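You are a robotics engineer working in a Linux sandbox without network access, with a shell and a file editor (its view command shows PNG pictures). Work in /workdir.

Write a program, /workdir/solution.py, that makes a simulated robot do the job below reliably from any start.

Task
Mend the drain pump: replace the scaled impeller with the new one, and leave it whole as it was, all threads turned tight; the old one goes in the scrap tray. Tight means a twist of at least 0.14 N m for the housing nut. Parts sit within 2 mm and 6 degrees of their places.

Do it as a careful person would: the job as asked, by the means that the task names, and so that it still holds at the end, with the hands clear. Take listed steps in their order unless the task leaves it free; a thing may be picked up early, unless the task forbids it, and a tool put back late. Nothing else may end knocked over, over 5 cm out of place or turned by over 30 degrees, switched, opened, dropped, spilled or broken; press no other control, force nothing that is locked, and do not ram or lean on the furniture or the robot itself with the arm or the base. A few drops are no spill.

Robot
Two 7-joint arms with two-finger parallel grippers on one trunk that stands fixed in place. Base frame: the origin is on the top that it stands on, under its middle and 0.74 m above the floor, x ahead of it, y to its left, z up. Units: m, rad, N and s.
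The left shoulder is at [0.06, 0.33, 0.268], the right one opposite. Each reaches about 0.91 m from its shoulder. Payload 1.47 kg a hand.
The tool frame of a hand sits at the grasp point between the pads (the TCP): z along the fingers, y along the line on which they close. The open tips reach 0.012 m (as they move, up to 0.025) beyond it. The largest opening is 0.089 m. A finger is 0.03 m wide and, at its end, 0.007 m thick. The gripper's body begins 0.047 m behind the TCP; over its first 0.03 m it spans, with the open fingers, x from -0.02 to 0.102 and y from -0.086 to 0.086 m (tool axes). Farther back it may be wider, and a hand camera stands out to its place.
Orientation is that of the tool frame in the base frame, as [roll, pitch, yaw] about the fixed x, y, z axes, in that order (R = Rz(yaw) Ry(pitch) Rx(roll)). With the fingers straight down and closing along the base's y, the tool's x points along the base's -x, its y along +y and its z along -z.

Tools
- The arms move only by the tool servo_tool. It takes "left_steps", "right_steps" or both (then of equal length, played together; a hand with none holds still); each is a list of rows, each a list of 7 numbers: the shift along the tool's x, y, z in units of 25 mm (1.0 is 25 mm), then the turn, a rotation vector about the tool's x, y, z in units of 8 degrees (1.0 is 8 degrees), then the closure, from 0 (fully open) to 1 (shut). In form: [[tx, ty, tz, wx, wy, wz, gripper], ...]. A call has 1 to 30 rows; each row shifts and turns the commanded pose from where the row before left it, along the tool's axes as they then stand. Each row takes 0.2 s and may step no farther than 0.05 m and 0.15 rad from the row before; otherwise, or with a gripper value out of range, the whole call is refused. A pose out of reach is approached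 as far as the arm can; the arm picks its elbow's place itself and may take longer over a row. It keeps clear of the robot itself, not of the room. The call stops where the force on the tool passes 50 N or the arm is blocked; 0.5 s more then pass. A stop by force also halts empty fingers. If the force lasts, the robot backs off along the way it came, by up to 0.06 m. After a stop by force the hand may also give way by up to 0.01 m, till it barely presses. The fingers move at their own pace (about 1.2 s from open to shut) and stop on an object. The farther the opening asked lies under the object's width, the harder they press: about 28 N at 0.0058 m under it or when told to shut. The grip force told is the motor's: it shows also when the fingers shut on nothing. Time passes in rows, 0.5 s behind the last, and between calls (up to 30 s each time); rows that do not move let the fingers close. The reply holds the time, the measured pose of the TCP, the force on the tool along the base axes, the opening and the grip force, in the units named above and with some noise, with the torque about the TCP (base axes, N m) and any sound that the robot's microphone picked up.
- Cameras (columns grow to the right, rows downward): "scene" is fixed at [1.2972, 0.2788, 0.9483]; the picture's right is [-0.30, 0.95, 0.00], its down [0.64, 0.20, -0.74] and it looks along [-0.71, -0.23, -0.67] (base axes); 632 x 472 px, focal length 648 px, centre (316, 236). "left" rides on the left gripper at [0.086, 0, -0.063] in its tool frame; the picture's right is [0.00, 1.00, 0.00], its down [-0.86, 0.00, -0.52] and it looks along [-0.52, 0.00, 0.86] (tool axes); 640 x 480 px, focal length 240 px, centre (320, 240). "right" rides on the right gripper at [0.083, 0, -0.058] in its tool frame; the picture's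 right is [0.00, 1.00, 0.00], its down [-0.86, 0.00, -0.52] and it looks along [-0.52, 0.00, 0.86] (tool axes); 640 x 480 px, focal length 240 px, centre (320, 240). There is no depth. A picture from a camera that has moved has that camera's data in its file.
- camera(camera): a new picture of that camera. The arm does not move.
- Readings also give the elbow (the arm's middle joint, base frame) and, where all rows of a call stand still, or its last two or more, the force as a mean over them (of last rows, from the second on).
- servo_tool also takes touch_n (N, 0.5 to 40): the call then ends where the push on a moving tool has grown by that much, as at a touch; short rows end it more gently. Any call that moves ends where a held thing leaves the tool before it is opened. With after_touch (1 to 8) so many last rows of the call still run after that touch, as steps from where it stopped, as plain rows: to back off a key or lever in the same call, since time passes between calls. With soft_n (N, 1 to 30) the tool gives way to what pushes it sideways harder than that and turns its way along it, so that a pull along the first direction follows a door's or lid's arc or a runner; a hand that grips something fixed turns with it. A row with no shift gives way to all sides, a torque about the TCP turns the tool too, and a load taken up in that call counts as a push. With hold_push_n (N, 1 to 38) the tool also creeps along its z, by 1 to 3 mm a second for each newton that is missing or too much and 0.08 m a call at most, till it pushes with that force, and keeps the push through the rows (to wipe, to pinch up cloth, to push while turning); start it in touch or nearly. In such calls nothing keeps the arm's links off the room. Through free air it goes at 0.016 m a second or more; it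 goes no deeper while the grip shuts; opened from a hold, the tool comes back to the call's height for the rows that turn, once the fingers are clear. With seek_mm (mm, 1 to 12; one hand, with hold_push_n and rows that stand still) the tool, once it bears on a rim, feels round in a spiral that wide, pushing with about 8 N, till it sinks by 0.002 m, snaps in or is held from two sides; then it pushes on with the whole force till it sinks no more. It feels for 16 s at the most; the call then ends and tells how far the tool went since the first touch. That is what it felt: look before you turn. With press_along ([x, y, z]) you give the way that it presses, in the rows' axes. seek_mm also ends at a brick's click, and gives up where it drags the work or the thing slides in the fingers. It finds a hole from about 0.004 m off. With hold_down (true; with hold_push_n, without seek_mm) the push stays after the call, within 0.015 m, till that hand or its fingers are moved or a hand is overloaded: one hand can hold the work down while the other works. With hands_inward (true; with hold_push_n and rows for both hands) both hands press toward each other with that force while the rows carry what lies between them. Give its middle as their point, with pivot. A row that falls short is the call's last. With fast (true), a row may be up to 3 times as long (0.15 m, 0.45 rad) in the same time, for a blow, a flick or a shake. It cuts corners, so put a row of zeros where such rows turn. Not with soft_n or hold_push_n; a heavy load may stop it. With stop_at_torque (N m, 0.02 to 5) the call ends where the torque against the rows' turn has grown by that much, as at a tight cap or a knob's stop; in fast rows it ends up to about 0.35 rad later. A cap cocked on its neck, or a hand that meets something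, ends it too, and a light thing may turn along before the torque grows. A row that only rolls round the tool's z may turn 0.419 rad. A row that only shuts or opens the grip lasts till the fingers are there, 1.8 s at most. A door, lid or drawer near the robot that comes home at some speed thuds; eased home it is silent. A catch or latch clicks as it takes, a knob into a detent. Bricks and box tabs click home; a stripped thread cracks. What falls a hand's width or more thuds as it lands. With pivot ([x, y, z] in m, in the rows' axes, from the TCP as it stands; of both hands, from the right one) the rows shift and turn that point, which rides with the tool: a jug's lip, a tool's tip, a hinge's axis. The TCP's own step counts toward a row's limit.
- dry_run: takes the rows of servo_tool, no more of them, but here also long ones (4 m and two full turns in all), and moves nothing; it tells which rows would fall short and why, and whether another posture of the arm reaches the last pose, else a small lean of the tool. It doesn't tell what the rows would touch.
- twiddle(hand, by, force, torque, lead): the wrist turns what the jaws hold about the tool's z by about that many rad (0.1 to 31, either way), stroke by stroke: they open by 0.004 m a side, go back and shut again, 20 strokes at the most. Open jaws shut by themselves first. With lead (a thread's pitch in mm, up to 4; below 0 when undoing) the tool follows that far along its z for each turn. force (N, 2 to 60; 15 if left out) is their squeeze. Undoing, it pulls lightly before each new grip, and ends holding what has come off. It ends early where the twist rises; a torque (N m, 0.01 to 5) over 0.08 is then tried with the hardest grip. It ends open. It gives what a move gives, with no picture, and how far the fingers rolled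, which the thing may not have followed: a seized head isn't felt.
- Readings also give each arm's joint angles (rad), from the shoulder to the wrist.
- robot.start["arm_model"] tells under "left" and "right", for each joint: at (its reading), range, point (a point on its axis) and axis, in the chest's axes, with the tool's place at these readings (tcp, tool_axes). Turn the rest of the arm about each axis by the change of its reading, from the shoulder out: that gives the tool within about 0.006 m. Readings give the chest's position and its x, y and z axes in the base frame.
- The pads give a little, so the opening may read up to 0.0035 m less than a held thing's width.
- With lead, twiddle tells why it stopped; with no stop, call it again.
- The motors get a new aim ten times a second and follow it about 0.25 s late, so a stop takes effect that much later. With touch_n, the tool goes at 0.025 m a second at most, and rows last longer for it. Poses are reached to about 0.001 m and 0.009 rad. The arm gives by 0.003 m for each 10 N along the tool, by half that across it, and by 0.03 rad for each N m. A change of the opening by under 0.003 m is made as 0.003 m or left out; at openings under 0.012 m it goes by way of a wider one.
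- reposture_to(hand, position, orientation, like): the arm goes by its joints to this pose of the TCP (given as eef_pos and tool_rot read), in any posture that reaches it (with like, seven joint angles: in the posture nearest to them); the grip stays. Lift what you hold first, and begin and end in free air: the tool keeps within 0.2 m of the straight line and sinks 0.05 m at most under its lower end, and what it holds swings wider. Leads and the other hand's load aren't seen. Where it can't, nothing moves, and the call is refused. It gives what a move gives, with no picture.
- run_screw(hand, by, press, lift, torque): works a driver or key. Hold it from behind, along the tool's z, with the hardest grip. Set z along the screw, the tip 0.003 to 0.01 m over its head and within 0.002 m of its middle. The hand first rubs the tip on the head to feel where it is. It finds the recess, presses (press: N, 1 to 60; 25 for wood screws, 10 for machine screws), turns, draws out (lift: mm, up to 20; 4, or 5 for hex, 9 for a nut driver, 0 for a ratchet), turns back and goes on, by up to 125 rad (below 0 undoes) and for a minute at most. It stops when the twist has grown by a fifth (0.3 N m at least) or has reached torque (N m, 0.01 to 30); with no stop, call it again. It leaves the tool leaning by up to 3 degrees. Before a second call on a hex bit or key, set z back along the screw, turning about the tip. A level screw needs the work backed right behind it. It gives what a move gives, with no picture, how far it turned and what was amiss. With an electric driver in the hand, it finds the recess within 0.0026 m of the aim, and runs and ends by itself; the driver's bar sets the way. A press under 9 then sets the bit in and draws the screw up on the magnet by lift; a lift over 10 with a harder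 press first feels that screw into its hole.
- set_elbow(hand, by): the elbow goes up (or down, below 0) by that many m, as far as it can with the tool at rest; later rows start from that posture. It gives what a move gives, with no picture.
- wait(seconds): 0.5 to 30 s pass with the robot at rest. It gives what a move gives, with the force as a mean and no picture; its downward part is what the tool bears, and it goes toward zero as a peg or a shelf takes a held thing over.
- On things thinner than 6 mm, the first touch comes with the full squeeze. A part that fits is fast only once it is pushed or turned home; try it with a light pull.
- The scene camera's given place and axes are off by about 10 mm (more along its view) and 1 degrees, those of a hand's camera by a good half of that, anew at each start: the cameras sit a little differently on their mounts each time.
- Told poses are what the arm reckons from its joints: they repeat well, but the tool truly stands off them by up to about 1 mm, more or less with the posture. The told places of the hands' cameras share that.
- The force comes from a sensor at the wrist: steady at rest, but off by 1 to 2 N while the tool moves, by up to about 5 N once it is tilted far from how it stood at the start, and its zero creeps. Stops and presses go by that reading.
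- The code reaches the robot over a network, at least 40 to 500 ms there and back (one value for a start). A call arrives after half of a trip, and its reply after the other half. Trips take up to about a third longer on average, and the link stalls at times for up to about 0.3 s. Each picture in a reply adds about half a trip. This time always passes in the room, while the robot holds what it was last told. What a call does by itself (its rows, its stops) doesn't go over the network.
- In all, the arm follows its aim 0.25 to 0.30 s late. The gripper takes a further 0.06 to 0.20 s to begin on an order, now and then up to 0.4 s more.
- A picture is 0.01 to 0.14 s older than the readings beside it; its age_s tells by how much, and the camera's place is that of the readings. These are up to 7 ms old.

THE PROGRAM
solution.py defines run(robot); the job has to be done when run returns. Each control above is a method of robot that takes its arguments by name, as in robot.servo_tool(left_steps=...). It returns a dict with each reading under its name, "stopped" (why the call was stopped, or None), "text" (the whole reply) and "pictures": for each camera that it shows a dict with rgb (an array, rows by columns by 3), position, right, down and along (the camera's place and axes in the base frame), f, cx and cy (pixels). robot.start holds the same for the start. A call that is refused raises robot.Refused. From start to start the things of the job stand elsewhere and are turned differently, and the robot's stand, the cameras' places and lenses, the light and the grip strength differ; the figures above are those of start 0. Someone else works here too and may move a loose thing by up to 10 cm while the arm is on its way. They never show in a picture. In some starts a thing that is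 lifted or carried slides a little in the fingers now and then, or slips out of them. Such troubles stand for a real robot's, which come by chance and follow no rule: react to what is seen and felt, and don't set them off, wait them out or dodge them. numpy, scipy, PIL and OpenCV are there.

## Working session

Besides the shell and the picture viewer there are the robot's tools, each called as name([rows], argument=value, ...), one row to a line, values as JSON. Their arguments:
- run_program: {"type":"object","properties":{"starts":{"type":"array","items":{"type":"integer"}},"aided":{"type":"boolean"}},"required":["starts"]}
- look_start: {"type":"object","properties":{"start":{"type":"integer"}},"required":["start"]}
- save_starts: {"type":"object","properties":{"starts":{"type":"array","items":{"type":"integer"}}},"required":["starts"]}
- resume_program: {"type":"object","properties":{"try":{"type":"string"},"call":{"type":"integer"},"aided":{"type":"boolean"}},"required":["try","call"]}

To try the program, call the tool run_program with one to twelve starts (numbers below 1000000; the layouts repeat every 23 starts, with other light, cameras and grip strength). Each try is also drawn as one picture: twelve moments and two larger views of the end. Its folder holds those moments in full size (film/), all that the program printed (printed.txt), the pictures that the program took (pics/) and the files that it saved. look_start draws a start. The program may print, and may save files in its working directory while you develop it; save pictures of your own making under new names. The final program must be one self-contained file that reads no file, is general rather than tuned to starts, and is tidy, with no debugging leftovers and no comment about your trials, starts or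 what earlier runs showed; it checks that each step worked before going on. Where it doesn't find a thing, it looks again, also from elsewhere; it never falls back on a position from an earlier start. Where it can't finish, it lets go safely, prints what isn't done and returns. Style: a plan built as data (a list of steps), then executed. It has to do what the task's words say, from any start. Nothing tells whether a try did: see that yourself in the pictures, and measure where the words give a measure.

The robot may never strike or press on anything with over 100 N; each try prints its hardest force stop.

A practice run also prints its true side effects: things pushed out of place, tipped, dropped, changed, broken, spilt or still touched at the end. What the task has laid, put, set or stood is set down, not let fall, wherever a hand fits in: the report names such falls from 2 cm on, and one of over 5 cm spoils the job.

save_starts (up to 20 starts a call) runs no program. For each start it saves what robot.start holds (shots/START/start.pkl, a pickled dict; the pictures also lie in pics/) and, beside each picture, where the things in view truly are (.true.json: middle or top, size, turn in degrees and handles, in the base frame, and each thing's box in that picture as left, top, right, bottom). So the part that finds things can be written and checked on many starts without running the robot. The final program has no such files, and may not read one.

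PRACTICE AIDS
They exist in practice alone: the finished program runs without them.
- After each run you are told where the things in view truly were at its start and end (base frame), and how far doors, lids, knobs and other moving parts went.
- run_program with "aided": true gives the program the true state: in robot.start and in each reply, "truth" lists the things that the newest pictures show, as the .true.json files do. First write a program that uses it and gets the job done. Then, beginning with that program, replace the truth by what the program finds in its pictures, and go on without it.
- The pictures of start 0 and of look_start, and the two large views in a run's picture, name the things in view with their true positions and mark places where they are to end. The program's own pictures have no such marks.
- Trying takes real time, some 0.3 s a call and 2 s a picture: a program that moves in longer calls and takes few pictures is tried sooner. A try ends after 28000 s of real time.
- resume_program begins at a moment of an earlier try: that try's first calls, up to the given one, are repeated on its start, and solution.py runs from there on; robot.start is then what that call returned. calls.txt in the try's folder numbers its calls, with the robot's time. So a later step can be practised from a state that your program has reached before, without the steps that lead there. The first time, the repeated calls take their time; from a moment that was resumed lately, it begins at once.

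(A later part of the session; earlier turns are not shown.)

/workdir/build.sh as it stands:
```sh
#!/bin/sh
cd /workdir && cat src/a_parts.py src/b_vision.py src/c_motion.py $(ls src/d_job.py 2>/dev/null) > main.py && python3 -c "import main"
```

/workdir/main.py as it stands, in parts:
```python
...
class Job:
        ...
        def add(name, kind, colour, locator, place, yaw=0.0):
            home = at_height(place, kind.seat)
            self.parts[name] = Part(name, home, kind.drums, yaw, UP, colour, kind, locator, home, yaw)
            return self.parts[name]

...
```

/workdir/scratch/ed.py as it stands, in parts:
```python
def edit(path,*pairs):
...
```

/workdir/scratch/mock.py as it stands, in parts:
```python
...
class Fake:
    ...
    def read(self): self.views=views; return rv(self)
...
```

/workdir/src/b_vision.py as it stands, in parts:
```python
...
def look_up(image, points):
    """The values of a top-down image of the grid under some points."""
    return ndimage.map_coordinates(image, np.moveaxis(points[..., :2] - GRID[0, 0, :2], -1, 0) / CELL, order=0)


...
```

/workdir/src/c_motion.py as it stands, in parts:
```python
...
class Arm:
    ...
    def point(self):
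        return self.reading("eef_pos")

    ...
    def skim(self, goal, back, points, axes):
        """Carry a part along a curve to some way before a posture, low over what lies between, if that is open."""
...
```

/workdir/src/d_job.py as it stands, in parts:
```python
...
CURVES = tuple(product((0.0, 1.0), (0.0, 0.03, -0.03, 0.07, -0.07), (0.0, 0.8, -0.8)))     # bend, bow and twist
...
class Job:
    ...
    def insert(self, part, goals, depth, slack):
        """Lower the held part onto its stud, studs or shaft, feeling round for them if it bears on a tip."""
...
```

```bash
cd /workdir; sed -n 380,720p src/d_job.py
```

```text
                helper, grips = min(options, key=lambda option: round(abs(tilt_of(option[1][0].axes)), 2))
                self.pick(helper, part, grips)
                self.lay_down(helper, arm)
            elif part.place == "table":
                part.place = "fallen"
                self.rescue(part)
                self.recover(part)
        if part.place != "hand":
            grips = self.grips(arm, part)
            if not grips:
                raise Trouble(f"the {part.name} is out of reach")
            self.pick(arm, part, grips)

    def free_spots(self, part, takers):
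        """Bare spots, the open ones near a part's home first, where all the takers have room to grip it."""
        inland = self.room.inland()
        space = ndimage.distance_transform_edt((self.room.table > 1.5) | (inland == 0)) * CELL
        for thing in self.room.things():
            space = np.minimum(space, distance_map(thing.foot) - thing.radius)
        needed = max(part.drums[0][0] + 0.008, 0.033)
        cost = distance_map(part.home) + 0.1 * ramp(space, needed + 0.012, needed)
        cost += 0.3 * ramp(GRID[..., 0], 0.1, -0.05) + 0.15 * ramp(inland, 0.18, 0.05) + 0.2 * ramp(inland, 0.06, 0.04)
        for kind, kept in self.kept_free.items():
            cost += 2.0 * (kind is not part.kind) * (distance_map(kept.foot) < kept.radius + needed)
        free = (space > needed) & (inland > 0.04) & (np.indices(space.shape) % 3 == 0).all(0)
        offered, headroom = [], self.room.clearance(GRID[free] + 0.15 * UP, [arm.base for arm in self.arms])
        for spot in GRID[free][np.argsort(cost[free] + 0.3 * ramp(headroom, 0.2, 0.06))]:
            in_range = all(0.2 < apart(spot, arm.base.foot) < 0.66 and abs(arm.bearing(spot)) < 2.0 for arm in takers)
            if in_range and all(apart(spot, other) > 0.03 for other in offered):
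                choices = ({round(yaw_of(grip.axes), 2) for grip in self.grips(arm, part, spot, YAWS[::2])}
                           for arm in takers)
                if all(len(yaws) >= 5 for yaws in choices):
                    offered.append(spot)
                    yield spot

    def placings(self, arm, spot, yaws, tilt=None):
        """The postures, best first, in which the held part comes to rest on a spot, as upright as can be."""
        hold, poses = arm.hold, []
        for yaw in yaws:
            axes = pointing_down(yaw, righting(hold.axis)[0] if tilt is None else tilt)
            foot, axis = axes @ hold.foot, axes @ hold.axis
            fingers = FINGERTIP * axes[2, 2] - FINGER_WIDTH / 2 * abs(axes[2, 0])
            bottom = min(lowest(foot, axis, hold.part.drums), fingers)
            poses.append((spot - at_height(foot, bottom), axes, 0.0))
        things = self.room.things(but=[self.room.pump]) if spot[2] > 0.03 else self.room.things() + self.room.pump_body
        return arm.postures(poses, hold.width + 0.012, things)

    def can_be_stood(self, part, spot, axis):
        """True if a part that is let go on a spot with its axis so stands, or topples so that it can be stood up."""
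        if axis[2] > np.cos(np.radians(part.kind.steady + 5)):
            return True
        axis = leaning(azimuth(axis), np.radians(part.kind.rests[1]))
        lying = replace(part, foot=spot - lowest(spot, axis, part.drums) * UP, axis=axis)
        return any(self.rescue_grips(lying, rescue_ways(lying)[:1], [0.008]))

    def lay_down(self, arm, *takers):
        """Set what an arm holds on a free spot, from where it and the takers can pick it up."""
        hold, part = arm.hold, arm.hold.part
        choices = (righting(hold.axis)[0], True), (0.0, True), (0.0, False)
        for (tilt, choosy), spot in product(choices, islice(self.free_spots(part, {arm, *takers}), 12)):
            yaws = [yaw for yaw in YAWS
                    if not choosy or self.can_be_stood(part, spot, pointing_down(yaw, tilt) @ hold.axis)]
            goals = self.placings(arm, spot, yaws, tilt)
            if goals:
                break
        else:
            raise Trouble(f"there is no free spot for the {part.name}")
        if self.lower(arm, self.carry(arm, goals, LOW)) > 0.011:
            self.room.strays.append(Thing("something", spot, ((0.03, 0.0, 0.03),)))
            raise Trouble(f"something is in the way under the {part.name}")
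        self.let_go(arm, "table", 0.0)

    def carry(self, arm, goals, back):
        """Bring the held part to some way before one of the postures, if possible low and well over the table.

        Gives that posture's point.
        """
        self.use(arm)
        ways = [(goal, *arm.curve(goal, back, bend)) for goal, bend in product(goals[:16], (0.0, 1.0, 2.0))]
        ways += [(goal, *arm.curve(goal, back, *shape)) for goal, shape in product(goals[:4], CURVES)]
        inland = np.minimum(self.room.inland(), 0.05) // 0.016
        for goal, points, axes in sorted(ways, key=lambda way: -look_up(inland, way[1]).min()):
            if arm.skim(goal, back, points, axes):
                return goal.point
        return arm.travel(goals, back).point

    def lower(self, arm, point, gently=0.012, beyond=0.007):
        """Come down until the held part touches something; gives how far above the point that was."""
        rows = arm.line(point + gently * UP, pace=0.005)
        rows += [arm.row(shift=-0.0012 * UP @ arm.aim[1])] * round((gently + beyond) / 0.0012)
        arm.play(rows + arm.still(), touch_n=3.5)
        return arm.point[2] - point[2]

    def let_go(self, arm, place, level):
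        """Open the jaws and back off; look whether the part has stayed as it was set."""
        hold, part = arm.hold, arm.hold.part
        part.foot, part.axis = at_height(arm.point + arm.axes @ hold.foot, level), UP
        part.yaw, part.place = yaw_of(arm.axes) + hold.yaw, place if hold.exact else "lost"
        self.room.fit_pump()
        arm.release()
        arm.back(HOVER)
        if not hold.exact:
            return
        view = arm.look()
        match = Sighting([view], part, part.middle, self.room).match(part.foot, UP)
        if match < 0.4 and not self.locate(view, part, 0.003):
            part.place = "lost"
            raise Trouble(f"the {part.name} has not stayed where it was set")

    def insert(self, part, goals, depth, slack):
        """Lower the held part onto its stud, studs or shaft, feeling round for them if it bears on a tip."""
        arm = self.worker
        point = self.carry(arm, goals, depth + OVER_GUIDE)
        self.lower(arm, point, depth + 0.005, 0.005)
        for turn in (0.0, 0.03, -0.06) if part.kind is HOUSING else (0.0,):
            if arm.point[2] > point[2] + slack:
                if turn:
                    arm.play(arm.roll(turn) + arm.still())
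                arm.play(arm.still(), hold_push_n=8, seek_mm=4)
        if not -0.004 < arm.point[2] - point[2] < slack:
            arm.move(at_height(arm.point, max(point[2] + depth, arm.point[2]) + OVER_GUIDE))
            self.lay_down(arm)
            raise Trouble(f"the {part.name} did not go on")

    # the steps

    def lay_aside(self, part):
        if part.place != "table":
            self.take(self.worker, part)
            self.lay_down(self.worker)

    def tray_spot(self, arm, part):
        """A spot on the tray's floor where an arm can lay a part, and the tool's tilt for it; or None."""
        middle = at_height(self.room.tray.foot, TRAY_FLOOR)
        outward = unit((middle - arm.base.foot) * (1, 1, 0))
        for tilt, shift in product(ANY_TILT, (0.0, 0.01, -0.01)):
            if self.grips(arm, part, middle + shift * outward, YAWS, [tilt]):
                return middle + shift * outward, tilt
        return None

    def lies_in_tray(self, part):
        """Look for the tray; true if a part lies on its floor."""
        self.find_tray()
        return self.room.floor_under(part.middle) > 0 and lowest(part.foot, part.axis, part.drums) < TRAY_FLOOR + 0.006

    def scrap(self, part):
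        if part.place == "lost":
            self.search(part)
        if part.place != "hand" and self.lies_in_tray(part):
            part.place = "tray"
            return
        arm = next((arm for arm in self.hands if self.tray_spot(arm, part)), None)
        if arm is None:
            raise Trouble("the scrap tray is out of reach")
        self.take(arm, part)
        spot, tilt = self.tray_spot(arm, part) or (at_height(self.room.tray.foot, TRAY_FLOOR), 0.0)
        if self.lower(arm, self.carry(arm, self.placings(arm, spot, YAWS, tilt), TRAY_SIZE[2] + 0.005)) > 0.011:
            self.lay_down(arm)
            raise Trouble(f"something is in the way under the {part.name}")
        self.let_go(arm, "tray", TRAY_FLOOR)
        if not self.lies_in_tray(part):
            part.place = "lost"
            raise Trouble("the scrap tray is not where it was")

    def seat(self, part):
        """Lower the new impeller onto its shaft, or the housing onto its studs."""
        arm = self.worker
        self.take(arm, part)
        turns = np.arange(6) * np.pi / 3 if part.kind is IMPELLER else np.zeros(1)
        goals = self.placings(arm, part.home, part.home_yaw + turns - arm.hold.yaw)
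        if not goals:
            self.lay_down(arm)
            raise Trouble(f"the {part.name} cannot be seated as it is held")
        self.insert(part, goals, part.kind.guide - part.kind.seat, 0.002)
        self.let_go(arm, "pump", part.kind.seat)
        self.kept_free.pop(part.kind, None)
        if part.kind is IMPELLER:
            self.true_up(arm, part)

    def true_up(self, arm, impeller):
        """From over the seated impeller, turn it on its shaft until its vanes stand as the old one's did."""
        for _ in range(3):
            seen = self.locate(arm.look(), impeller, 0.003)
            turn = wrap(impeller.home_yaw - impeller.yaw, np.pi / 3)
            if not seen or abs(turn) < 0.04:
                return
            if not arm.back(-HOVER, touch_n=6):
                arm.play(arm.jaws(0.0))
                arm.play(arm.roll(turn) + arm.still())
                arm.release()
            arm.back(HOVER)

    def turning_place(self, nut):
        posture, span = self.worker.turning_room(nut.home + (NUT.pinch + FINGERTIP) * UP)
        if posture is None:
            raise Trouble(f"there is no room to turn the {nut.name}")
        return posture, span

    def regrip(self, nut, posture, roll):
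        """With open jaws round a nut on its stud, roll to so far from a posture; then shut them."""
        arm = self.worker
        yaw = yaw_of(posture.axes)
        rows = arm.jaws(NUT.opening) + arm.line(posture.point, pointing_down(yaw_of(arm.aim[1])))
        arm.play(rows + arm.roll(roll - wrap(yaw_of(arm.aim[1]) - yaw)) + [arm.row()])
        rest = arm.twist
        arm.play(arm.jaws(0.0))
        if abs(arm.width - NUT.neck) > 0.0035:
            raise Trouble(f"the {nut.name} is not between the fingers")
        return rest

    def reach_nut(self, nut, posture):
        arm = self.use(self.worker)
        arm.play(arm.jaws(NUT.opening))
        arm.travel([posture], 0.035)
        if arm.move(posture.point, touch_n=6):
            raise Trouble(f"the fingers met something on their way down to the {nut.name}")

    def stroke(self, nut, angle, pace=ROLL_ROW, **guards):
        """Turn the gripped nut, leading it along its thread. True where a guard ended the turn."""
        arm = self.worker
        wrist, yaw = arm.joints[6], yaw_of(arm.axes)
        lead = [arm.row(shift=(0, 0, -angle * PITCH / (2 * np.pi)))]
        stopped = arm.play(lead + arm.roll(angle, pace) + arm.still(), **guards)
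        roughly = arm.side * (wrist - arm.joints[6])
        nut.turned += roughly + wrap(yaw_of(arm.axes) - yaw - roughly)
        return stopped

    def unscrew(self, nut):
        if nut.place != "pump":
            return
        arm = self.worker
        posture, span = self.turning_place(nut)
        self.reach_nut(nut, posture)
        for _ in range(int(1.6 * THREAD_TURN / (2 * span)) + 1):
            self.regrip(nut, posture, -span)
            self.stroke(nut, 2 * span)
            if nut.turned > THREAD_TURN - 2 and not arm.shift(0.005 * UP, pace=0.0008, touch_n=4):
                nut.foot = nut.home + (THREAD_LENGTH + 0.005) * UP
                self.lift(arm, nut)
                return
        raise Trouble(f"the {nut.name} does not come off")

    def start_nut(self, nut, posture, span):
        """Set a nut on its stud, down to where the thread begins, and turn it in."""
        arm = self.worker
        self.take(arm, nut)
        start = nut.home + THREAD_LENGTH * UP
        goal = replace(posture, point=start - posture.axes @ arm.hold.foot)
        self.insert(nut, [goal], NUT.guide - start[2], 0.003)
        arm.hold, nut.place, nut.foot, nut.turned = None, "pump", nut.home, THREAD_TURN
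        self.stroke(nut, -span)

    def tighten(self, nut, posture):
        """Turn a seated nut on in small steps; gives in how many of them it took more than a tight twist."""
        rest, twists = self.regrip(nut, posture, 0.4), []
        while len(twists) < 7 or (len(twists) < 16 and max(twists) > 0.04):
            self.stroke(nut, -0.05)
            twists.append(self.worker.twist - rest)
        return sum(twist > TIGHT + 0.01 for twist in twists)

    def screw_on(self, nut):
        self.recover(nut)
        posture, span = self.turning_place(nut)
        if nut.place == "pump":
            self.reach_nut(nut, posture)
        else:
            self.start_nut(nut, posture, span)
        firm = 0
        for _ in range(int(1.6 * THREAD_TURN / (2 * span)) + 5):
            self.regrip(nut, posture, span)
            if nut.turned > 5:
                stopped = self.stroke(nut, -min(2 * span, nut.turned - 3), stop_at_torque=0.12)
            else:
                stopped = self.stroke(nut, -2 * span, 0.1, stop_at_torque=0.08)
            firm += self.tighten(nut, posture) if stopped else 0
            if firm >= FIRM_STEPS:
                break
        if not firm:
            raise Trouble(f"the {nut.name} does not come tight")
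        self.worker.release()
        self.worker.shift(0.04 * UP)

    def withdraw(self):
        for arm in self.arms:
            arm.park()

    # when a step goes wrong

    def attempt(self, step, *arguments):
        """Run a step, again after trouble. True once it has worked."""
        for arm in self.arms:
            arm.tried.clear()
        for tries in range(ATTEMPTS):
            try:
                for arm in self.arms if tries else ():
                    arm.back_out()
                step(self, *arguments)
                return True
            except Trouble as trouble:
                print(f"  {trouble}")
            except DeadEnd as end:
                print(f"  {end}")
                break
        return False

    def give_up(self):
        for arm in self.arms:
            arm.back_out()
            if arm.hold:
                self.lay_down(arm)
        self.withdraw()


NUTS = ("first nut", "second nut", "third nut")
PLAN = [
    ("survey the table", Job.survey),
    ("measure the pump", Job.measure),
    *[step for nut in NUTS for step in ((f"unscrew the {nut}", Job.unscrew, nut),
                                        (f"lay the {nut} aside", Job.lay_aside, nut))],
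    ("lift the housing off and lay it aside", Job.lay_aside, "housing"),
    ("put the scaled impeller in the scrap tray", Job.scrap, "scaled impeller"),
    ("set the new impeller on the shaft", Job.seat, "new impeller"),
    ("set the housing on the studs", Job.seat, "housing"),
    *[(f"screw the {nut} on tight", Job.screw_on, nut) for nut in NUTS],
    ("take the hands away", Job.withdraw),
]


def run(robot):
    job = Job(robot)
    for done, (title, step, *names) in enumerate(PLAN):
        print(title)
        if not job.attempt(step, *(job.parts[name] for name in names)):
            job.attempt(Job.give_up)
            print("Not done: " + "; ".join(title for title, *_ in PLAN[done:]))
            return
    print("The pump is mended.")
```

```bash
cd /workdir; cat src/a_parts.py; diff scratch/v_d.py main.py; cat scratch/mockc.sh scratch/mockall.sh
```

```text
"""Mend the drain pump: swap its scaled impeller for the new one and scrap the old one.

Both hand cameras survey the table. The arm that stands better to the pump does the work;
the other one passes an impeller across where the first cannot reach. A part that slips or is
moved is searched for, stood up again and taken anew. Lengths are in metres and angles in
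radians, in the robot's base frame. The steps are listed in PLAN, at the end.
"""
from contextlib import suppress
from dataclasses import dataclass, field, replace
from itertools import islice, product

import cv2
import numpy as np
from scipy import ndimage
from scipy.optimize import least_squares
from scipy.spatial.transform import Rotation

UP = np.array([0.0, 0.0, 1.0])
YAWS = tuple(np.radians(np.arange(0, 360, 15)))


class Trouble(Exception):
    """A step did not work out; it may be tried again."""


class Refusal(Trouble):
    """The robot would not take a call."""


class NoWay(Trouble):
    """An arm has no clear way to where it should go."""


class DeadEnd(Exception):
    """The job cannot be finished."""


# ---------------------------------------------------------------------------- geometry

def wrap(angle, period=2 * np.pi):
    return (angle + period / 2) % period - period / 2


def ramp(value, zero, one):
    return np.clip((value - zero) / (one - zero), 0, 1)


def unit(vector):
    return vector / np.linalg.norm(vector, axis=-1, keepdims=True)


def heading(yaw):
    return np.stack([np.cos(yaw), np.sin(yaw), np.zeros_like(yaw)], -1)


def leaning(yaw, lean):
    """The direction that leans from the vertical towards yaw."""
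    return np.sin(lean) * heading(yaw) + np.cos(lean) * UP


def azimuth(vector):
    return np.arctan2(vector[..., 1], vector[..., 0])


def at_height(point, z):
    return np.array([point[0], point[1], z])


def apart(a, b):
    return float(np.hypot(a[0] - b[0], a[1] - b[1]))


def pointing_down(yaw, tilt=0.0):
    """Tool axes with the fingers down and the camera towards yaw; tilt raises the camera."""
    return Rotation.from_euler("ZYX", [yaw, -tilt, np.pi]).as_matrix()


def yaw_of(axes):
    return azimuth(axes[..., 0])


def tilt_of(axes):
    return float(np.arcsin(axes[2, 0]))


def corner_gap(out, over):
    """Distance from a corner, given the distances from its two faces; below zero inside."""
    return np.hypot(np.maximum(out, 0), np.maximum(over, 0)) + np.minimum(np.maximum(out, over), 0)


def lowest(foot, axis, drums):
    """The height of the lowest point of a stack of drums."""
    return min(foot[2] + end * axis[2] - radius * np.hypot(*axis[:2]) for radius, *ends in drums for end in ends)


# ---------------------------------------------------------------------------- the pump and its parts

@dataclass(frozen=True)
class Kind:
    """The shape of a part that stands on its foot and is gripped by its neck, the topmost drum."""
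    drums: tuple      # radius, bottom and top of the cylinders that it is made of
    bores: tuple      # radius and height of the holes in its ends
    rests: tuple      # leans, in degrees, at which it comes to lie
    steady: float     # lean, in degrees, from which it surely drops back on its foot
    radius: float     # of the room that it takes up when it stands
    pinch: float      # height of the fingertips above the foot
    opening: float    # opening of the jaws on their way down
    seat: float       # height of the foot in the assembled pump
    guide: float      # height of the tips of the studs or the shaft that lead it there

    @property
    def neck(self):
        return 2 * self.drums[-1][0]

    @property
    def height(self):
        return self.drums[-1][2]


NUT = Kind(drums=((0.007, 0.0, 0.019), (0.011, 0.019, 0.029)),
           bores=((0.0027, 0.0), (0.0027, 0.029)), rests=(0, 84, 180), steady=8,
           radius=0.011, pinch=0.0205, opening=0.033, seat=0.065, guide=0.080)
HOUSING = Kind(drums=((0.063, 0.0, 0.005), (0.034, 0.005, 0.023), (0.016, 0.023, 0.050)),
               bores=((0.0115, 0.050),), rests=(0, 25, 55), steady=45,
               radius=0.076, pinch=0.031, opening=0.052, seat=0.060, guide=0.080)
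IMPELLER = Kind(drums=((0.024, 0.0, 0.004), (0.017, 0.004, 0.013), (0.0075, 0.013, 0.026)),
                bores=((0.003, 0.0),), rests=(0, 136), steady=55,
                radius=0.024, pinch=0.015, opening=0.030, seat=0.060, guide=0.076)

STUD_CIRCLE = 0.051
STUD_ANGLES = np.radians([180.0, 62.0, -62.0])    # from the outlet
PITCH = 0.001
THREAD_LENGTH = 0.006                             # from where a nut takes to its seat
THREAD_TURN = 2 * np.pi * THREAD_LENGTH / PITCH
TIGHT = 0.14
VANE_HEIGHT = 0.013
PUMP_RADIUS = 0.078
TRAY_SIZE = (0.12, 0.10, 0.025)
TRAY_FLOOR = 0.004


@dataclass(eq=False)
class Thing:
    """Something on the table, as a stack of drums on an axis through its foot."""
    name: str
    foot: np.ndarray
    drums: tuple = ()
    yaw: float = 0.0
    axis: np.ndarray = field(default_factory=UP.copy)
    colour: callable = None      # rates a view's pixels for showing it

    @property
    def radius(self):
        return max(drum[0] for drum in self.drums)

    @property
    def lean(self):
        return float(np.arccos(np.clip(self.axis[2], -1, 1)))

    def gap(self, points):
        along = (points - self.foot) @ self.axis
        out = np.linalg.norm(points - self.foot - along[..., None] * self.axis, axis=-1)
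        return np.min([corner_gap(out - radius, np.maximum(along - top, bottom - along))
                       for radius, bottom, top in self.drums], 0)


@dataclass(eq=False)
class Box(Thing):
    """A box that stands on the table; a hollow one is only its four walls."""
    size: tuple = ()
    hollow: bool = False

    @property
    def radius(self):
        return float(np.hypot(*self.size[:2])) / 2

    def gap(self, points):
        out = corner_gap(*(np.abs((points - self.foot) @ heading(self.yaw + turn)) - side / 2
                           for turn, side in zip((0.0, np.pi / 2), self.size)))
        return corner_gap(np.abs(out + 0.002) - 0.002 if self.hollow else out, points[..., 2] - self.size[2])


@dataclass(eq=False)
class Part(Thing):
    """A thing that the job moves."""
    kind: Kind = None
    locator: callable = None
    home: np.ndarray = None      # its foot in the assembled pump
    home_yaw: float = 0.0
    grip_yaws: tuple = YAWS      # yaws of the tool, from its own, at which it may be gripped
    place: str = "pump"          # "pump", "table", "hand", "tray", "lost", or "fallen" once it is found
    turned: float = 0.0          # how far a nut stands up its thread, from the seat

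    @property
    def radius(self):
        return self.kind.radius

    @property
    def middle(self):
        return self.foot + self.kind.height / 2 * self.axis

    def gap(self, points):
        if self.kind is not HOUSING or self.place == "fallen":
            return super().gap(points)
        outlet = Thing("outlet", self.foot + 0.058 * heading(self.yaw), ((0.02, 0.0, 0.021),))
        return np.minimum(super().gap(points), outlet.gap(points))


def nut_seats(middle, yaw):
    return at_height(middle, NUT.seat) + STUD_CIRCLE * heading(yaw + STUD_ANGLES)


def pump_body(middle, yaw):
    """What stays of the pump when its parts are off; yaw is the outlet's."""
    studs = [Thing("stud", at_height(seat, 0.0), ((0.003, HOUSING.seat, NUT.guide),))
             for seat in nut_seats(middle, yaw)]
    return [Box("base plate", middle - 0.004 * heading(yaw), yaw=yaw, size=(0.13, 0.14, 0.012)),
            Box("motor", middle + 0.012 * heading(yaw), yaw=yaw, size=(0.072, 0.056, 0.052)),
            Thing("backing plate and shaft", middle, ((0.063, 0.052, IMPELLER.seat), (0.004, 0.0, IMPELLER.guide))),
            *studs]


@dataclass
class Posture:
    """A pose of the tool with the joint angles that give it."""
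    point: np.ndarray
    axes: np.ndarray
    joints: np.ndarray

    def backed(self, distance):
        return self.point - distance * self.axes[:, 2]


@dataclass
class Hold:
    """How a part sits in the jaws."""
    part: Part
    foot: np.ndarray             # in the tool frame
    axis: np.ndarray             # in the tool frame
    yaw: float                   # its yaw less the tool's
    width: float
    exact: bool                  # false for a part that was taken up as it had fallen


def righting(axis):
    """The tilt of the tool that brings an axis, given in the tool frame, nearest to upright; and the lean left."""
    tilts = np.radians(np.arange(-33, 68.1, 0.5))
    rise = axis[0] * np.sin(tilts) - axis[2] * np.cos(tilts)
    return float(tilts[np.argmax(rise)]), float(np.arccos(min(rise.max(), 1.0)))


296a297,301
> def look_up(image, points):
>     """The values of a top-down image of the grid under some points."""
>     return ndimage.map_coordinates(image, np.moveaxis(points[..., :2] - GRID[0, 0, :2], -1, 0) / CELL, order=0)
> 
> 
1177,1178c1182,1183
<     def skim(self, goal, back, bend):
<         """Carry a part to some way before a posture, low over what lies between, if that is open.
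---
>     def curve(self, goal, back, bend, bow=0.0, twist=0.0):
>         """Points and axes of a way for the tool to some way before a posture.
1180c1185,1186
<         The way is straight where bend is 0, and curves round the arm's base the more, the greater it is.
---
>         It curves round the arm's base the more, the greater bend is. Halfway, it is shifted sideways by bow,
>         and the wrist is rolled on by twist.
1182,1184c1188,1192
<         here, point, things = self.aim[0], goal.backed(back), self.room.things(closely=True)
<         count = int(max((1 + bend / 2) * apart(here, point) / 0.01, np.abs(goal.joints - self.joints).sum() / 0.12)) + 2
<         _, _, arc, axes = self.forward(np.linspace(self.joints, goal.joints, count))
---
>         here, point = self.aim[0], goal.backed(back)
>         length = (1 + bend / 2) * apart(here, point) + 2 * abs(bow)
>         count = int(max(length / 0.01, (np.abs(goal.joints - self.joints).sum() + 3 * abs(twist)) / 0.12)) + 2
>         hump = np.sin(np.linspace(0, np.pi, count))[:, None]
>         _, _, arc, axes = self.forward(np.linspace(self.joints, goal.joints, count) + twist * hump * np.eye(7)[6])
1185a1194,1198
>         return points + bow * hump * heading(azimuth(point - here) + np.pi / 2), axes
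> 
>     def skim(self, goal, back, points, axes):
>         """Carry a part along a curve to some way before a posture, low over what lies between, if that is open."""
>         point, things = goal.backed(back), self.room.things(closely=True)
1255a1269
> CURVES = tuple(product((0.0, 1.0), (0.0, 0.03, -0.03, 0.07, -0.07), (0.0, 0.8, -0.8)))     # bend, bow and twist
1470,1471c1484
<             cells = np.moveaxis(points[..., :2] - GRID[0, 0, :2], -1, 0) / CELL
<             low = (ndimage.map_coordinates(inland, cells, order=0) > 0.006 + points[..., 2]) & (points[..., 2] < 0.03)
---
>             low = (look_up(inland, points) > 0.006 + points[..., 2]) & (points[..., 2] < 0.03)
1699c1712,1715
<         """Bring the held part to some way before one of the postures; gives that posture's point."""
---
>         """Bring the held part to some way before one of the postures, if possible low and well over the table.
> 
>         Gives that posture's point.
>         """
1701,1702c1717,1721
<         for goal, bend in product(goals[:16], (0.0, 1.0, 2.0)):
<             if arm.skim(goal, back, bend):
---
>         ways = [(goal, *arm.curve(goal, back, bend)) for goal, bend in product(goals[:16], (0.0, 1.0, 2.0))]
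>         ways += [(goal, *arm.curve(goal, back, *shape)) for goal, shape in product(goals[:4], CURVES)]
>         inland = np.minimum(self.room.inland(), 0.05) // 0.016
>         for goal, points, axes in sorted(ways, key=lambda way: -look_up(inland, way[1]).min()):
>             if arm.skim(goal, back, points, axes):
cd /workdir; export OMP_NUM_THREADS=1
(timeout 570 python3 scratch/mockc.py 0 1 2 3 4 5 6 7 8 9 10 11 > scratch/m1.txt 2>&1 & timeout 570 python3 scratch/mockc.py 12 13 14 15 16 17 18 19 20 21 22 > scratch/m2.txt 2>&1; wait); cat scratch/m1.txt scratch/m2.txt | cut -c1-400
cd /workdir
(timeout 560 python3 scratch/mock.py 0 1 2 3 4 5 6 7 8 9 10 11 > scratch/m1.txt 2>&1 & timeout 560 python3 scratch/mock.py 12 13 14 15 16 17 18 19 20 21 22 > scratch/m2.txt 2>&1; wait); cat scratch/m1.txt scratch/m2.txt | grep -v '^    \|\^^' | uniq -c | cut -c6-${1:-330}
```

```bash
cd /workdir; cat scratch/ed.py; python3 - <<'E'
import sys; sys.path.insert(0,'scratch')
from ed import edit
edit('src/d_job.py',
('''        """Bring the held part to some way before one of the postures, if possible low and well over the table.

        Gives that posture's point.
        """
''','''        """Bring the held part to some way before one of the postures, low if possible; gives that posture's point."""
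'''),
('''        ways = [(goal, *arm.curve(goal, back, bend)) for goal, bend in product(goals[:16], (0.0, 1.0, 2.0))]
        ways += [(goal, *arm.curve(goal, back, *shape)) for goal, shape in product(goals[:4], CURVES)]
        inland = np.minimum(self.room.inland(), 0.05) // 0.016
        for goal, points, axes in sorted(ways, key=lambda way: -look_up(inland, way[1]).min()):
            if arm.skim(goal, back, points, axes):
''','''        for goal, shape in (*product(goals[:16], PLAIN_CURVES), *product(goals[:4], WINDING_CURVES)):
            if arm.skim(goal, back, *arm.curve(goal, back, *shape)):
'''),
('''CURVES = tuple(product((0.0, 1.0), (0.0, 0.03, -0.03, 0.07, -0.07), (0.0, 0.8, -0.8)))     # bend, bow and twist
''','''PLAIN_CURVES = ((0.0, 0.0, 0.0), (1.0, 0.0, 0.0), (2.0, 0.0, 0.0))      # bend, bow and twist
WINDING_CURVES = tuple(product((0.0, 1.0), (0.0, 0.03, -0.03, 0.07, -0.07), (0.8, -0.8, 0.0)))
'''))
edit('src/c_motion.py',
('def curve(self, goal, back, bend, bow=0.0, twist=0.0):','def curve(self, goal, back, bend, bow, twist):'))
E
./build.sh; cat scratch/mockc.py; time sh scratch/mockc.sh
```

```text
def edit(path,*pairs):
    path='/workdir/'+path; s=open(path).read()
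    for p in pairs:
        if len(p)==2:
            assert p[0] in s,p[0]; s=s.replace(*p)
        else:
            i=s.index(p[0]); j=s.index(p[1],i); s=s[:i]+p[2]+s[j:]
    open(path,'w').write(s)
"""carry heights and edge distances, nominal and from other spots"""
import sys; sys.path.insert(0,'/workdir/scratch')
from mock import *
def show(C): return ' '.join(f"{n[:3]}:z{z:.2f},in{i*1e3:.0f}/{e*1e3:.0f}" for n,z,i,e,t in C if z>0.2 or i<min(e-0.01,0.05))
def extra(job,f,st):
    nominal=list(f.carries); f.carries.clear(); arm=job.worker; n=0
    for name in NUTS:
        nut=job.parts[name]; foot=nut.foot.copy(); nut.place='lost'
        spots=list(islice(job.free_spots(nut,[arm]),14))[::2]; posture,span=job.turning_place(nut); f.neck=NUT.neck
        for spot in [foot]+spots:
            nut.foot,nut.place=spot,'table'; arm.tried.clear()
            try:
                job.take(arm,nut); job.carry(arm,[replace(posture,point=nut.home+THREAD_LENGTH*UP-posture.axes@arm.hold.foot)],0.022); n+=1
            except Trouble as e: print('  ',st,name,spot,e)
            arm.hold=None; nut.place='lost'
        nut.foot,nut.place=foot,'table'
    print(st,'NOMINAL',show(nominal),'| OTHER',n,show(f.carries),'cpu %.1f'%max(c[4] for c in nominal+f.carries),flush=True)
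for st in sys.argv[1:]: runmock(int(st),extra=extra)
0 NOMINAL  | OTHER 24  cpu 0.4
1 NOMINAL  | OTHER 24  cpu 3.8
2 NOMINAL  | OTHER 24  cpu 0.3
3 NOMINAL fir:z0.16,in46/112 sca:z0.08,in0/64 | OTHER 24  cpu 1.5
4 NOMINAL new:z0.07,in0/64 | OTHER 18  cpu 1.9
5 NOMINAL sca:z0.08,in0/64 | OTHER 24  cpu 1.0
6 NOMINAL  | OTHER 24  cpu 4.2
7 NOMINAL  | OTHER 24  cpu 0.3
  the scrap tray, the leaflet or the new impeller is not in plain sight
8 NOMINAL  | OTHER 24  cpu 0.8
9 NOMINAL sca:z0.13,in48/126 | OTHER 24  cpu 0.6
10 NOMINAL  | OTHER 24  cpu 0.4
11 NOMINAL sca:z0.13,in16/120 | OTHER 24  cpu 8.1
12 NOMINAL  | OTHER 24  cpu 0.8
13 NOMINAL  | OTHER 24  cpu 0.3
14 NOMINAL hou:z0.20,in204/204 hou:z0.20,in204/204 | OTHER 24  cpu 0.5
15 NOMINAL sca:z0.22,in238/267 | OTHER 24  cpu 10.2
16 NOMINAL  | OTHER 24  cpu 0.8
17 NOMINAL  | OTHER 24  cpu 0.3
18 NOMINAL  | OTHER 24  cpu 0.3
19 NOMINAL  | OTHER 24  cpu 0.4
20 NOMINAL  | OTHER 24  cpu 0.3
21 NOMINAL  | OTHER 24  cpu 0.3
22 NOMINAL  | OTHER 24  cpu 0.4
real	4m48.316s
user	8m13.009s
sys	0m18.961s
```

```bash
cd /workdir; time sh scratch/mockall.sh 140; awk 'length>120{print FILENAME": "FNR}' main.py; cat > scratch/tidy.py <<'E'
import ast,re,sys
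s=open('/workdir/main.py').read(); t=ast.parse(s)
names=set()
for n in ast.walk(t):
    if isinstance(n,(ast.FunctionDef,ast.ClassDef)): names.add(n.name)
for n in t.body:
    if isinstance(n,ast.Assign):
        for x in ast.walk(n.targets[0]):
            if isinstance(x,ast.Name): names.add(x.id)
    if isinstance(n,(ast.Import,ast.ImportFrom)):
        for a in n.names: names.add(a.asname or a.name)
for k in sorted(names):
    if len(re.findall(r'\b'+k+r'\b',s))<2: print('unused',k)
for f in ast.walk(t):
    if isinstance(f,ast.FunctionDef):
        used={x.id for x in ast.walk(f) if isinstance(x,ast.Name) and isinstance(x.ctx,ast.Load)}
        st={x.id for x in ast.walk(f) if isinstance(x,ast.Name) and isinstance(x.ctx,ast.Store)}|{a.arg for a in f.args.args}
        for k in st-used-{'_','self'}: print('unused local',f.name,k)
E
python3 scratch/tidy.py
```

```text
 1 0 right [0.11, 0.32] spans [2.4, 2.4, 2.4] 3 t 991 calls 388 cpu 11 leafgap 0.032 ~ rvta[ 0.35 -0.09] ~ rvta[0.52 0.02] ~ rvta[ 0.41
 1 1 right [0.2, 0.32] spans [0.6, 1.8, 2.4] 2 t 1264 calls 559 cpu 16 leafgap 0.077 ~ rvta[0.32 0.19] ~ rvta[ 0.26 -0.08] ~ rvta[0.14 
 1 2 right [0.11, 0.32] spans [2.4, 2.4, 2.4] 3 t 907 calls 359 cpu 11 leafgap 0.045 ~ rvta[ 0.22 -0.12] ~ rvta[ 0.5  -0.03] ~ rvta[ 0.
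 1 3 right [0.27, 0.28] spans [2.4, 0.4, 2.4] 3 t 1409 calls 651 cpu 18 leafgap 0.079 ~ rvta[ 0.16 -0.12] ~ rvta[0.21 0.21] ~ rvta[ 0.2
 1 4 left [0.29, 0.26] spans [2.4, 2.4, 1.1] 3 t 1128 calls 457 cpu 19 leafgap 0.049 ~ lvta[ 0.2  -0.22] ~ lvta[ 0.21 -0.28] ~ lvta[-0.
 1 5 right [0.21, 0.32] spans [2.4, 0.4, 2.4] 3 t 1397 calls 645 cpu 17 leafgap 0.022 ~ rvta[ 0.15 -0.12] ~ rvta[0.21 0.21] ~ rvta[ 0.2
 1 6 right [0.22, 0.32] spans [2.4, 2.4, 2.4] 3 t 980 calls 386 cpu 18 leafgap 0.038 ~ rvta[ 0.23 -0.11] ~ rvta[0.32 0.14] ~ rvta[ 0.18
 1 7 right [0.12, 0.32] spans [2.4, 2.4, 2.4] 3 t 979 calls 385 cpu 13 leafgap 0.013 ~ rvta[0.44 0.2 ] ~ rvta[0.52 0.08] ~ rvta[ 0.44 -
 1   the scrap tray, the leaflet or the new impeller is not in plain sight
 1 8 right [0.32, 0.32] spans [2.4, 2.4, 1.3] 3 t 1110 calls 444 cpu 15 leafgap 0.022 ~ rvta[0.28 0.28] ~ rvta[ 0.3  -0.18] ~ rvta[0.22
 1 9 right [0.25, 0.32] spans [2.4, 2.4, 2.4] 3 t 1043 calls 405 cpu 15 leafgap 0.088 ~ rvta[ 0.15 -0.12] ~ rvta[0.21 0.22] ~ rvta[0.27
 1 10 right [0.1, 0.32] spans [2.4, 2.4, 2.4] 3 t 988 calls 389 cpu 14 leafgap 0.01 ~ rvta[ 0.23 -0.12] ~ rvta[0.52 0.06] ~ rvta[ 0.35 
 1 11 right [0.22, 0.32] spans [2.4, 2.4, 2.4] 3 t 1027 calls 401 cpu 22 leafgap 0.013 ~ rvta[ 0.23 -0.11] ~ rvta[0.32 0.14] ~ rvta[ 0.
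 1 12 left [0.31, 0.25] spans [2.4, 2.4, 2.4] 3 t 908 calls 361 cpu 11 leafgap 0.099 ~ lvta[ 0.32 -0.04] ~ lvta[0.32 0.02] ~ lvta[ 0.09
 1 13 left [0.32, 0.32] spans [2.4, 0.5, 2.4] 3 t 1243 calls 558 cpu 10 leafgap 0.025 ~ lvta[ 0.27 -0.21] ~ lvta[ 0.26 -0.27] ~ lvta[0.
 1 14 left [0.31, 0.26] spans [2.4, 2.4, 2.4] 3 t 907 calls 359 cpu 12 leafgap 0.107 ~ lvta[0.21 0.03] ~ lvta[ 0.27 -0.11] ~ lvta[ 0.26
 1 15 left [0.32, 0.32] spans [2.4, 0.5, 2.4] 3 t 1299 calls 577 cpu 23 leafgap 0.009 ~ lvta[ 0.26 -0.23] ~ lvta[ 0.28 -0.15] ~ lvta[0.
 1 16 left [0.31, 0.26] spans [2.4, 2.4, 2.4] 3 t 990 calls 390 cpu 14 leafgap 0.079 ~ lvta[0.23 0.1 ] ~ lvta[ 0.32 -0.1 ] ~ lvta[ 0.26
 1 17 left [0.32, 0.24] spans [2.4, 2.4, 2.4] 3 t 923 calls 363 cpu 12 leafgap 0.109 ~ lvta[ 0.27 -0.08] ~ lvta[0.26 0.15] ~ lvta[ 0.23
 1 18 left [0.32, 0.28] spans [2.4, 2.4, 2.4] 3 t 984 calls 389 cpu 13 leafgap 0.104 ~ lvta[0.23 0.1 ] ~ lvta[ 0.32 -0.11] ~ lvta[ 0.26
 1 19 left [0.32, 0.29] spans [2.4, 2.4, 2.4] 3 t 938 calls 366 cpu 12 leafgap 0.126 ~ lvta[0.23 0.1 ] ~ lvta[ 0.32 -0.1 ] ~ lvta[0.17 
 1 20 right [0.25, 0.28] spans [2.4, 2.4, 2.4] 2 t 987 calls 389 cpu 15 leafgap 0.126 ~ rvta[ 0.3 -0. ] ~ rvta[0.32 0.08] ~ rvta[ 0.12 
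 1 21 left [0.32, 0.32] spans [2.4, 0.5, 2.4] 3 t 1263 calls 563 cpu 11 leafgap 0.014 ~ lvta[ 0.28 -0.14] ~ lvta[0.27 0.09] ~ lvta[0.27
 1 22 right [0.1, 0.32] spans [2.4, 2.4, 2.4] 3 t 963 calls 376 cpu 12 leafgap 0.009 ~ rvta[ 0.23 -0.12] ~ rvta[0.52 0.06] ~ rvta[ 0.35
real	3m13.301s
user	5m22.577s
sys	0m12.128s
```

```bash
cd /workdir; cp main.py solution.py; cp main.py scratch/v_e.py
```

```text
(no output)
```

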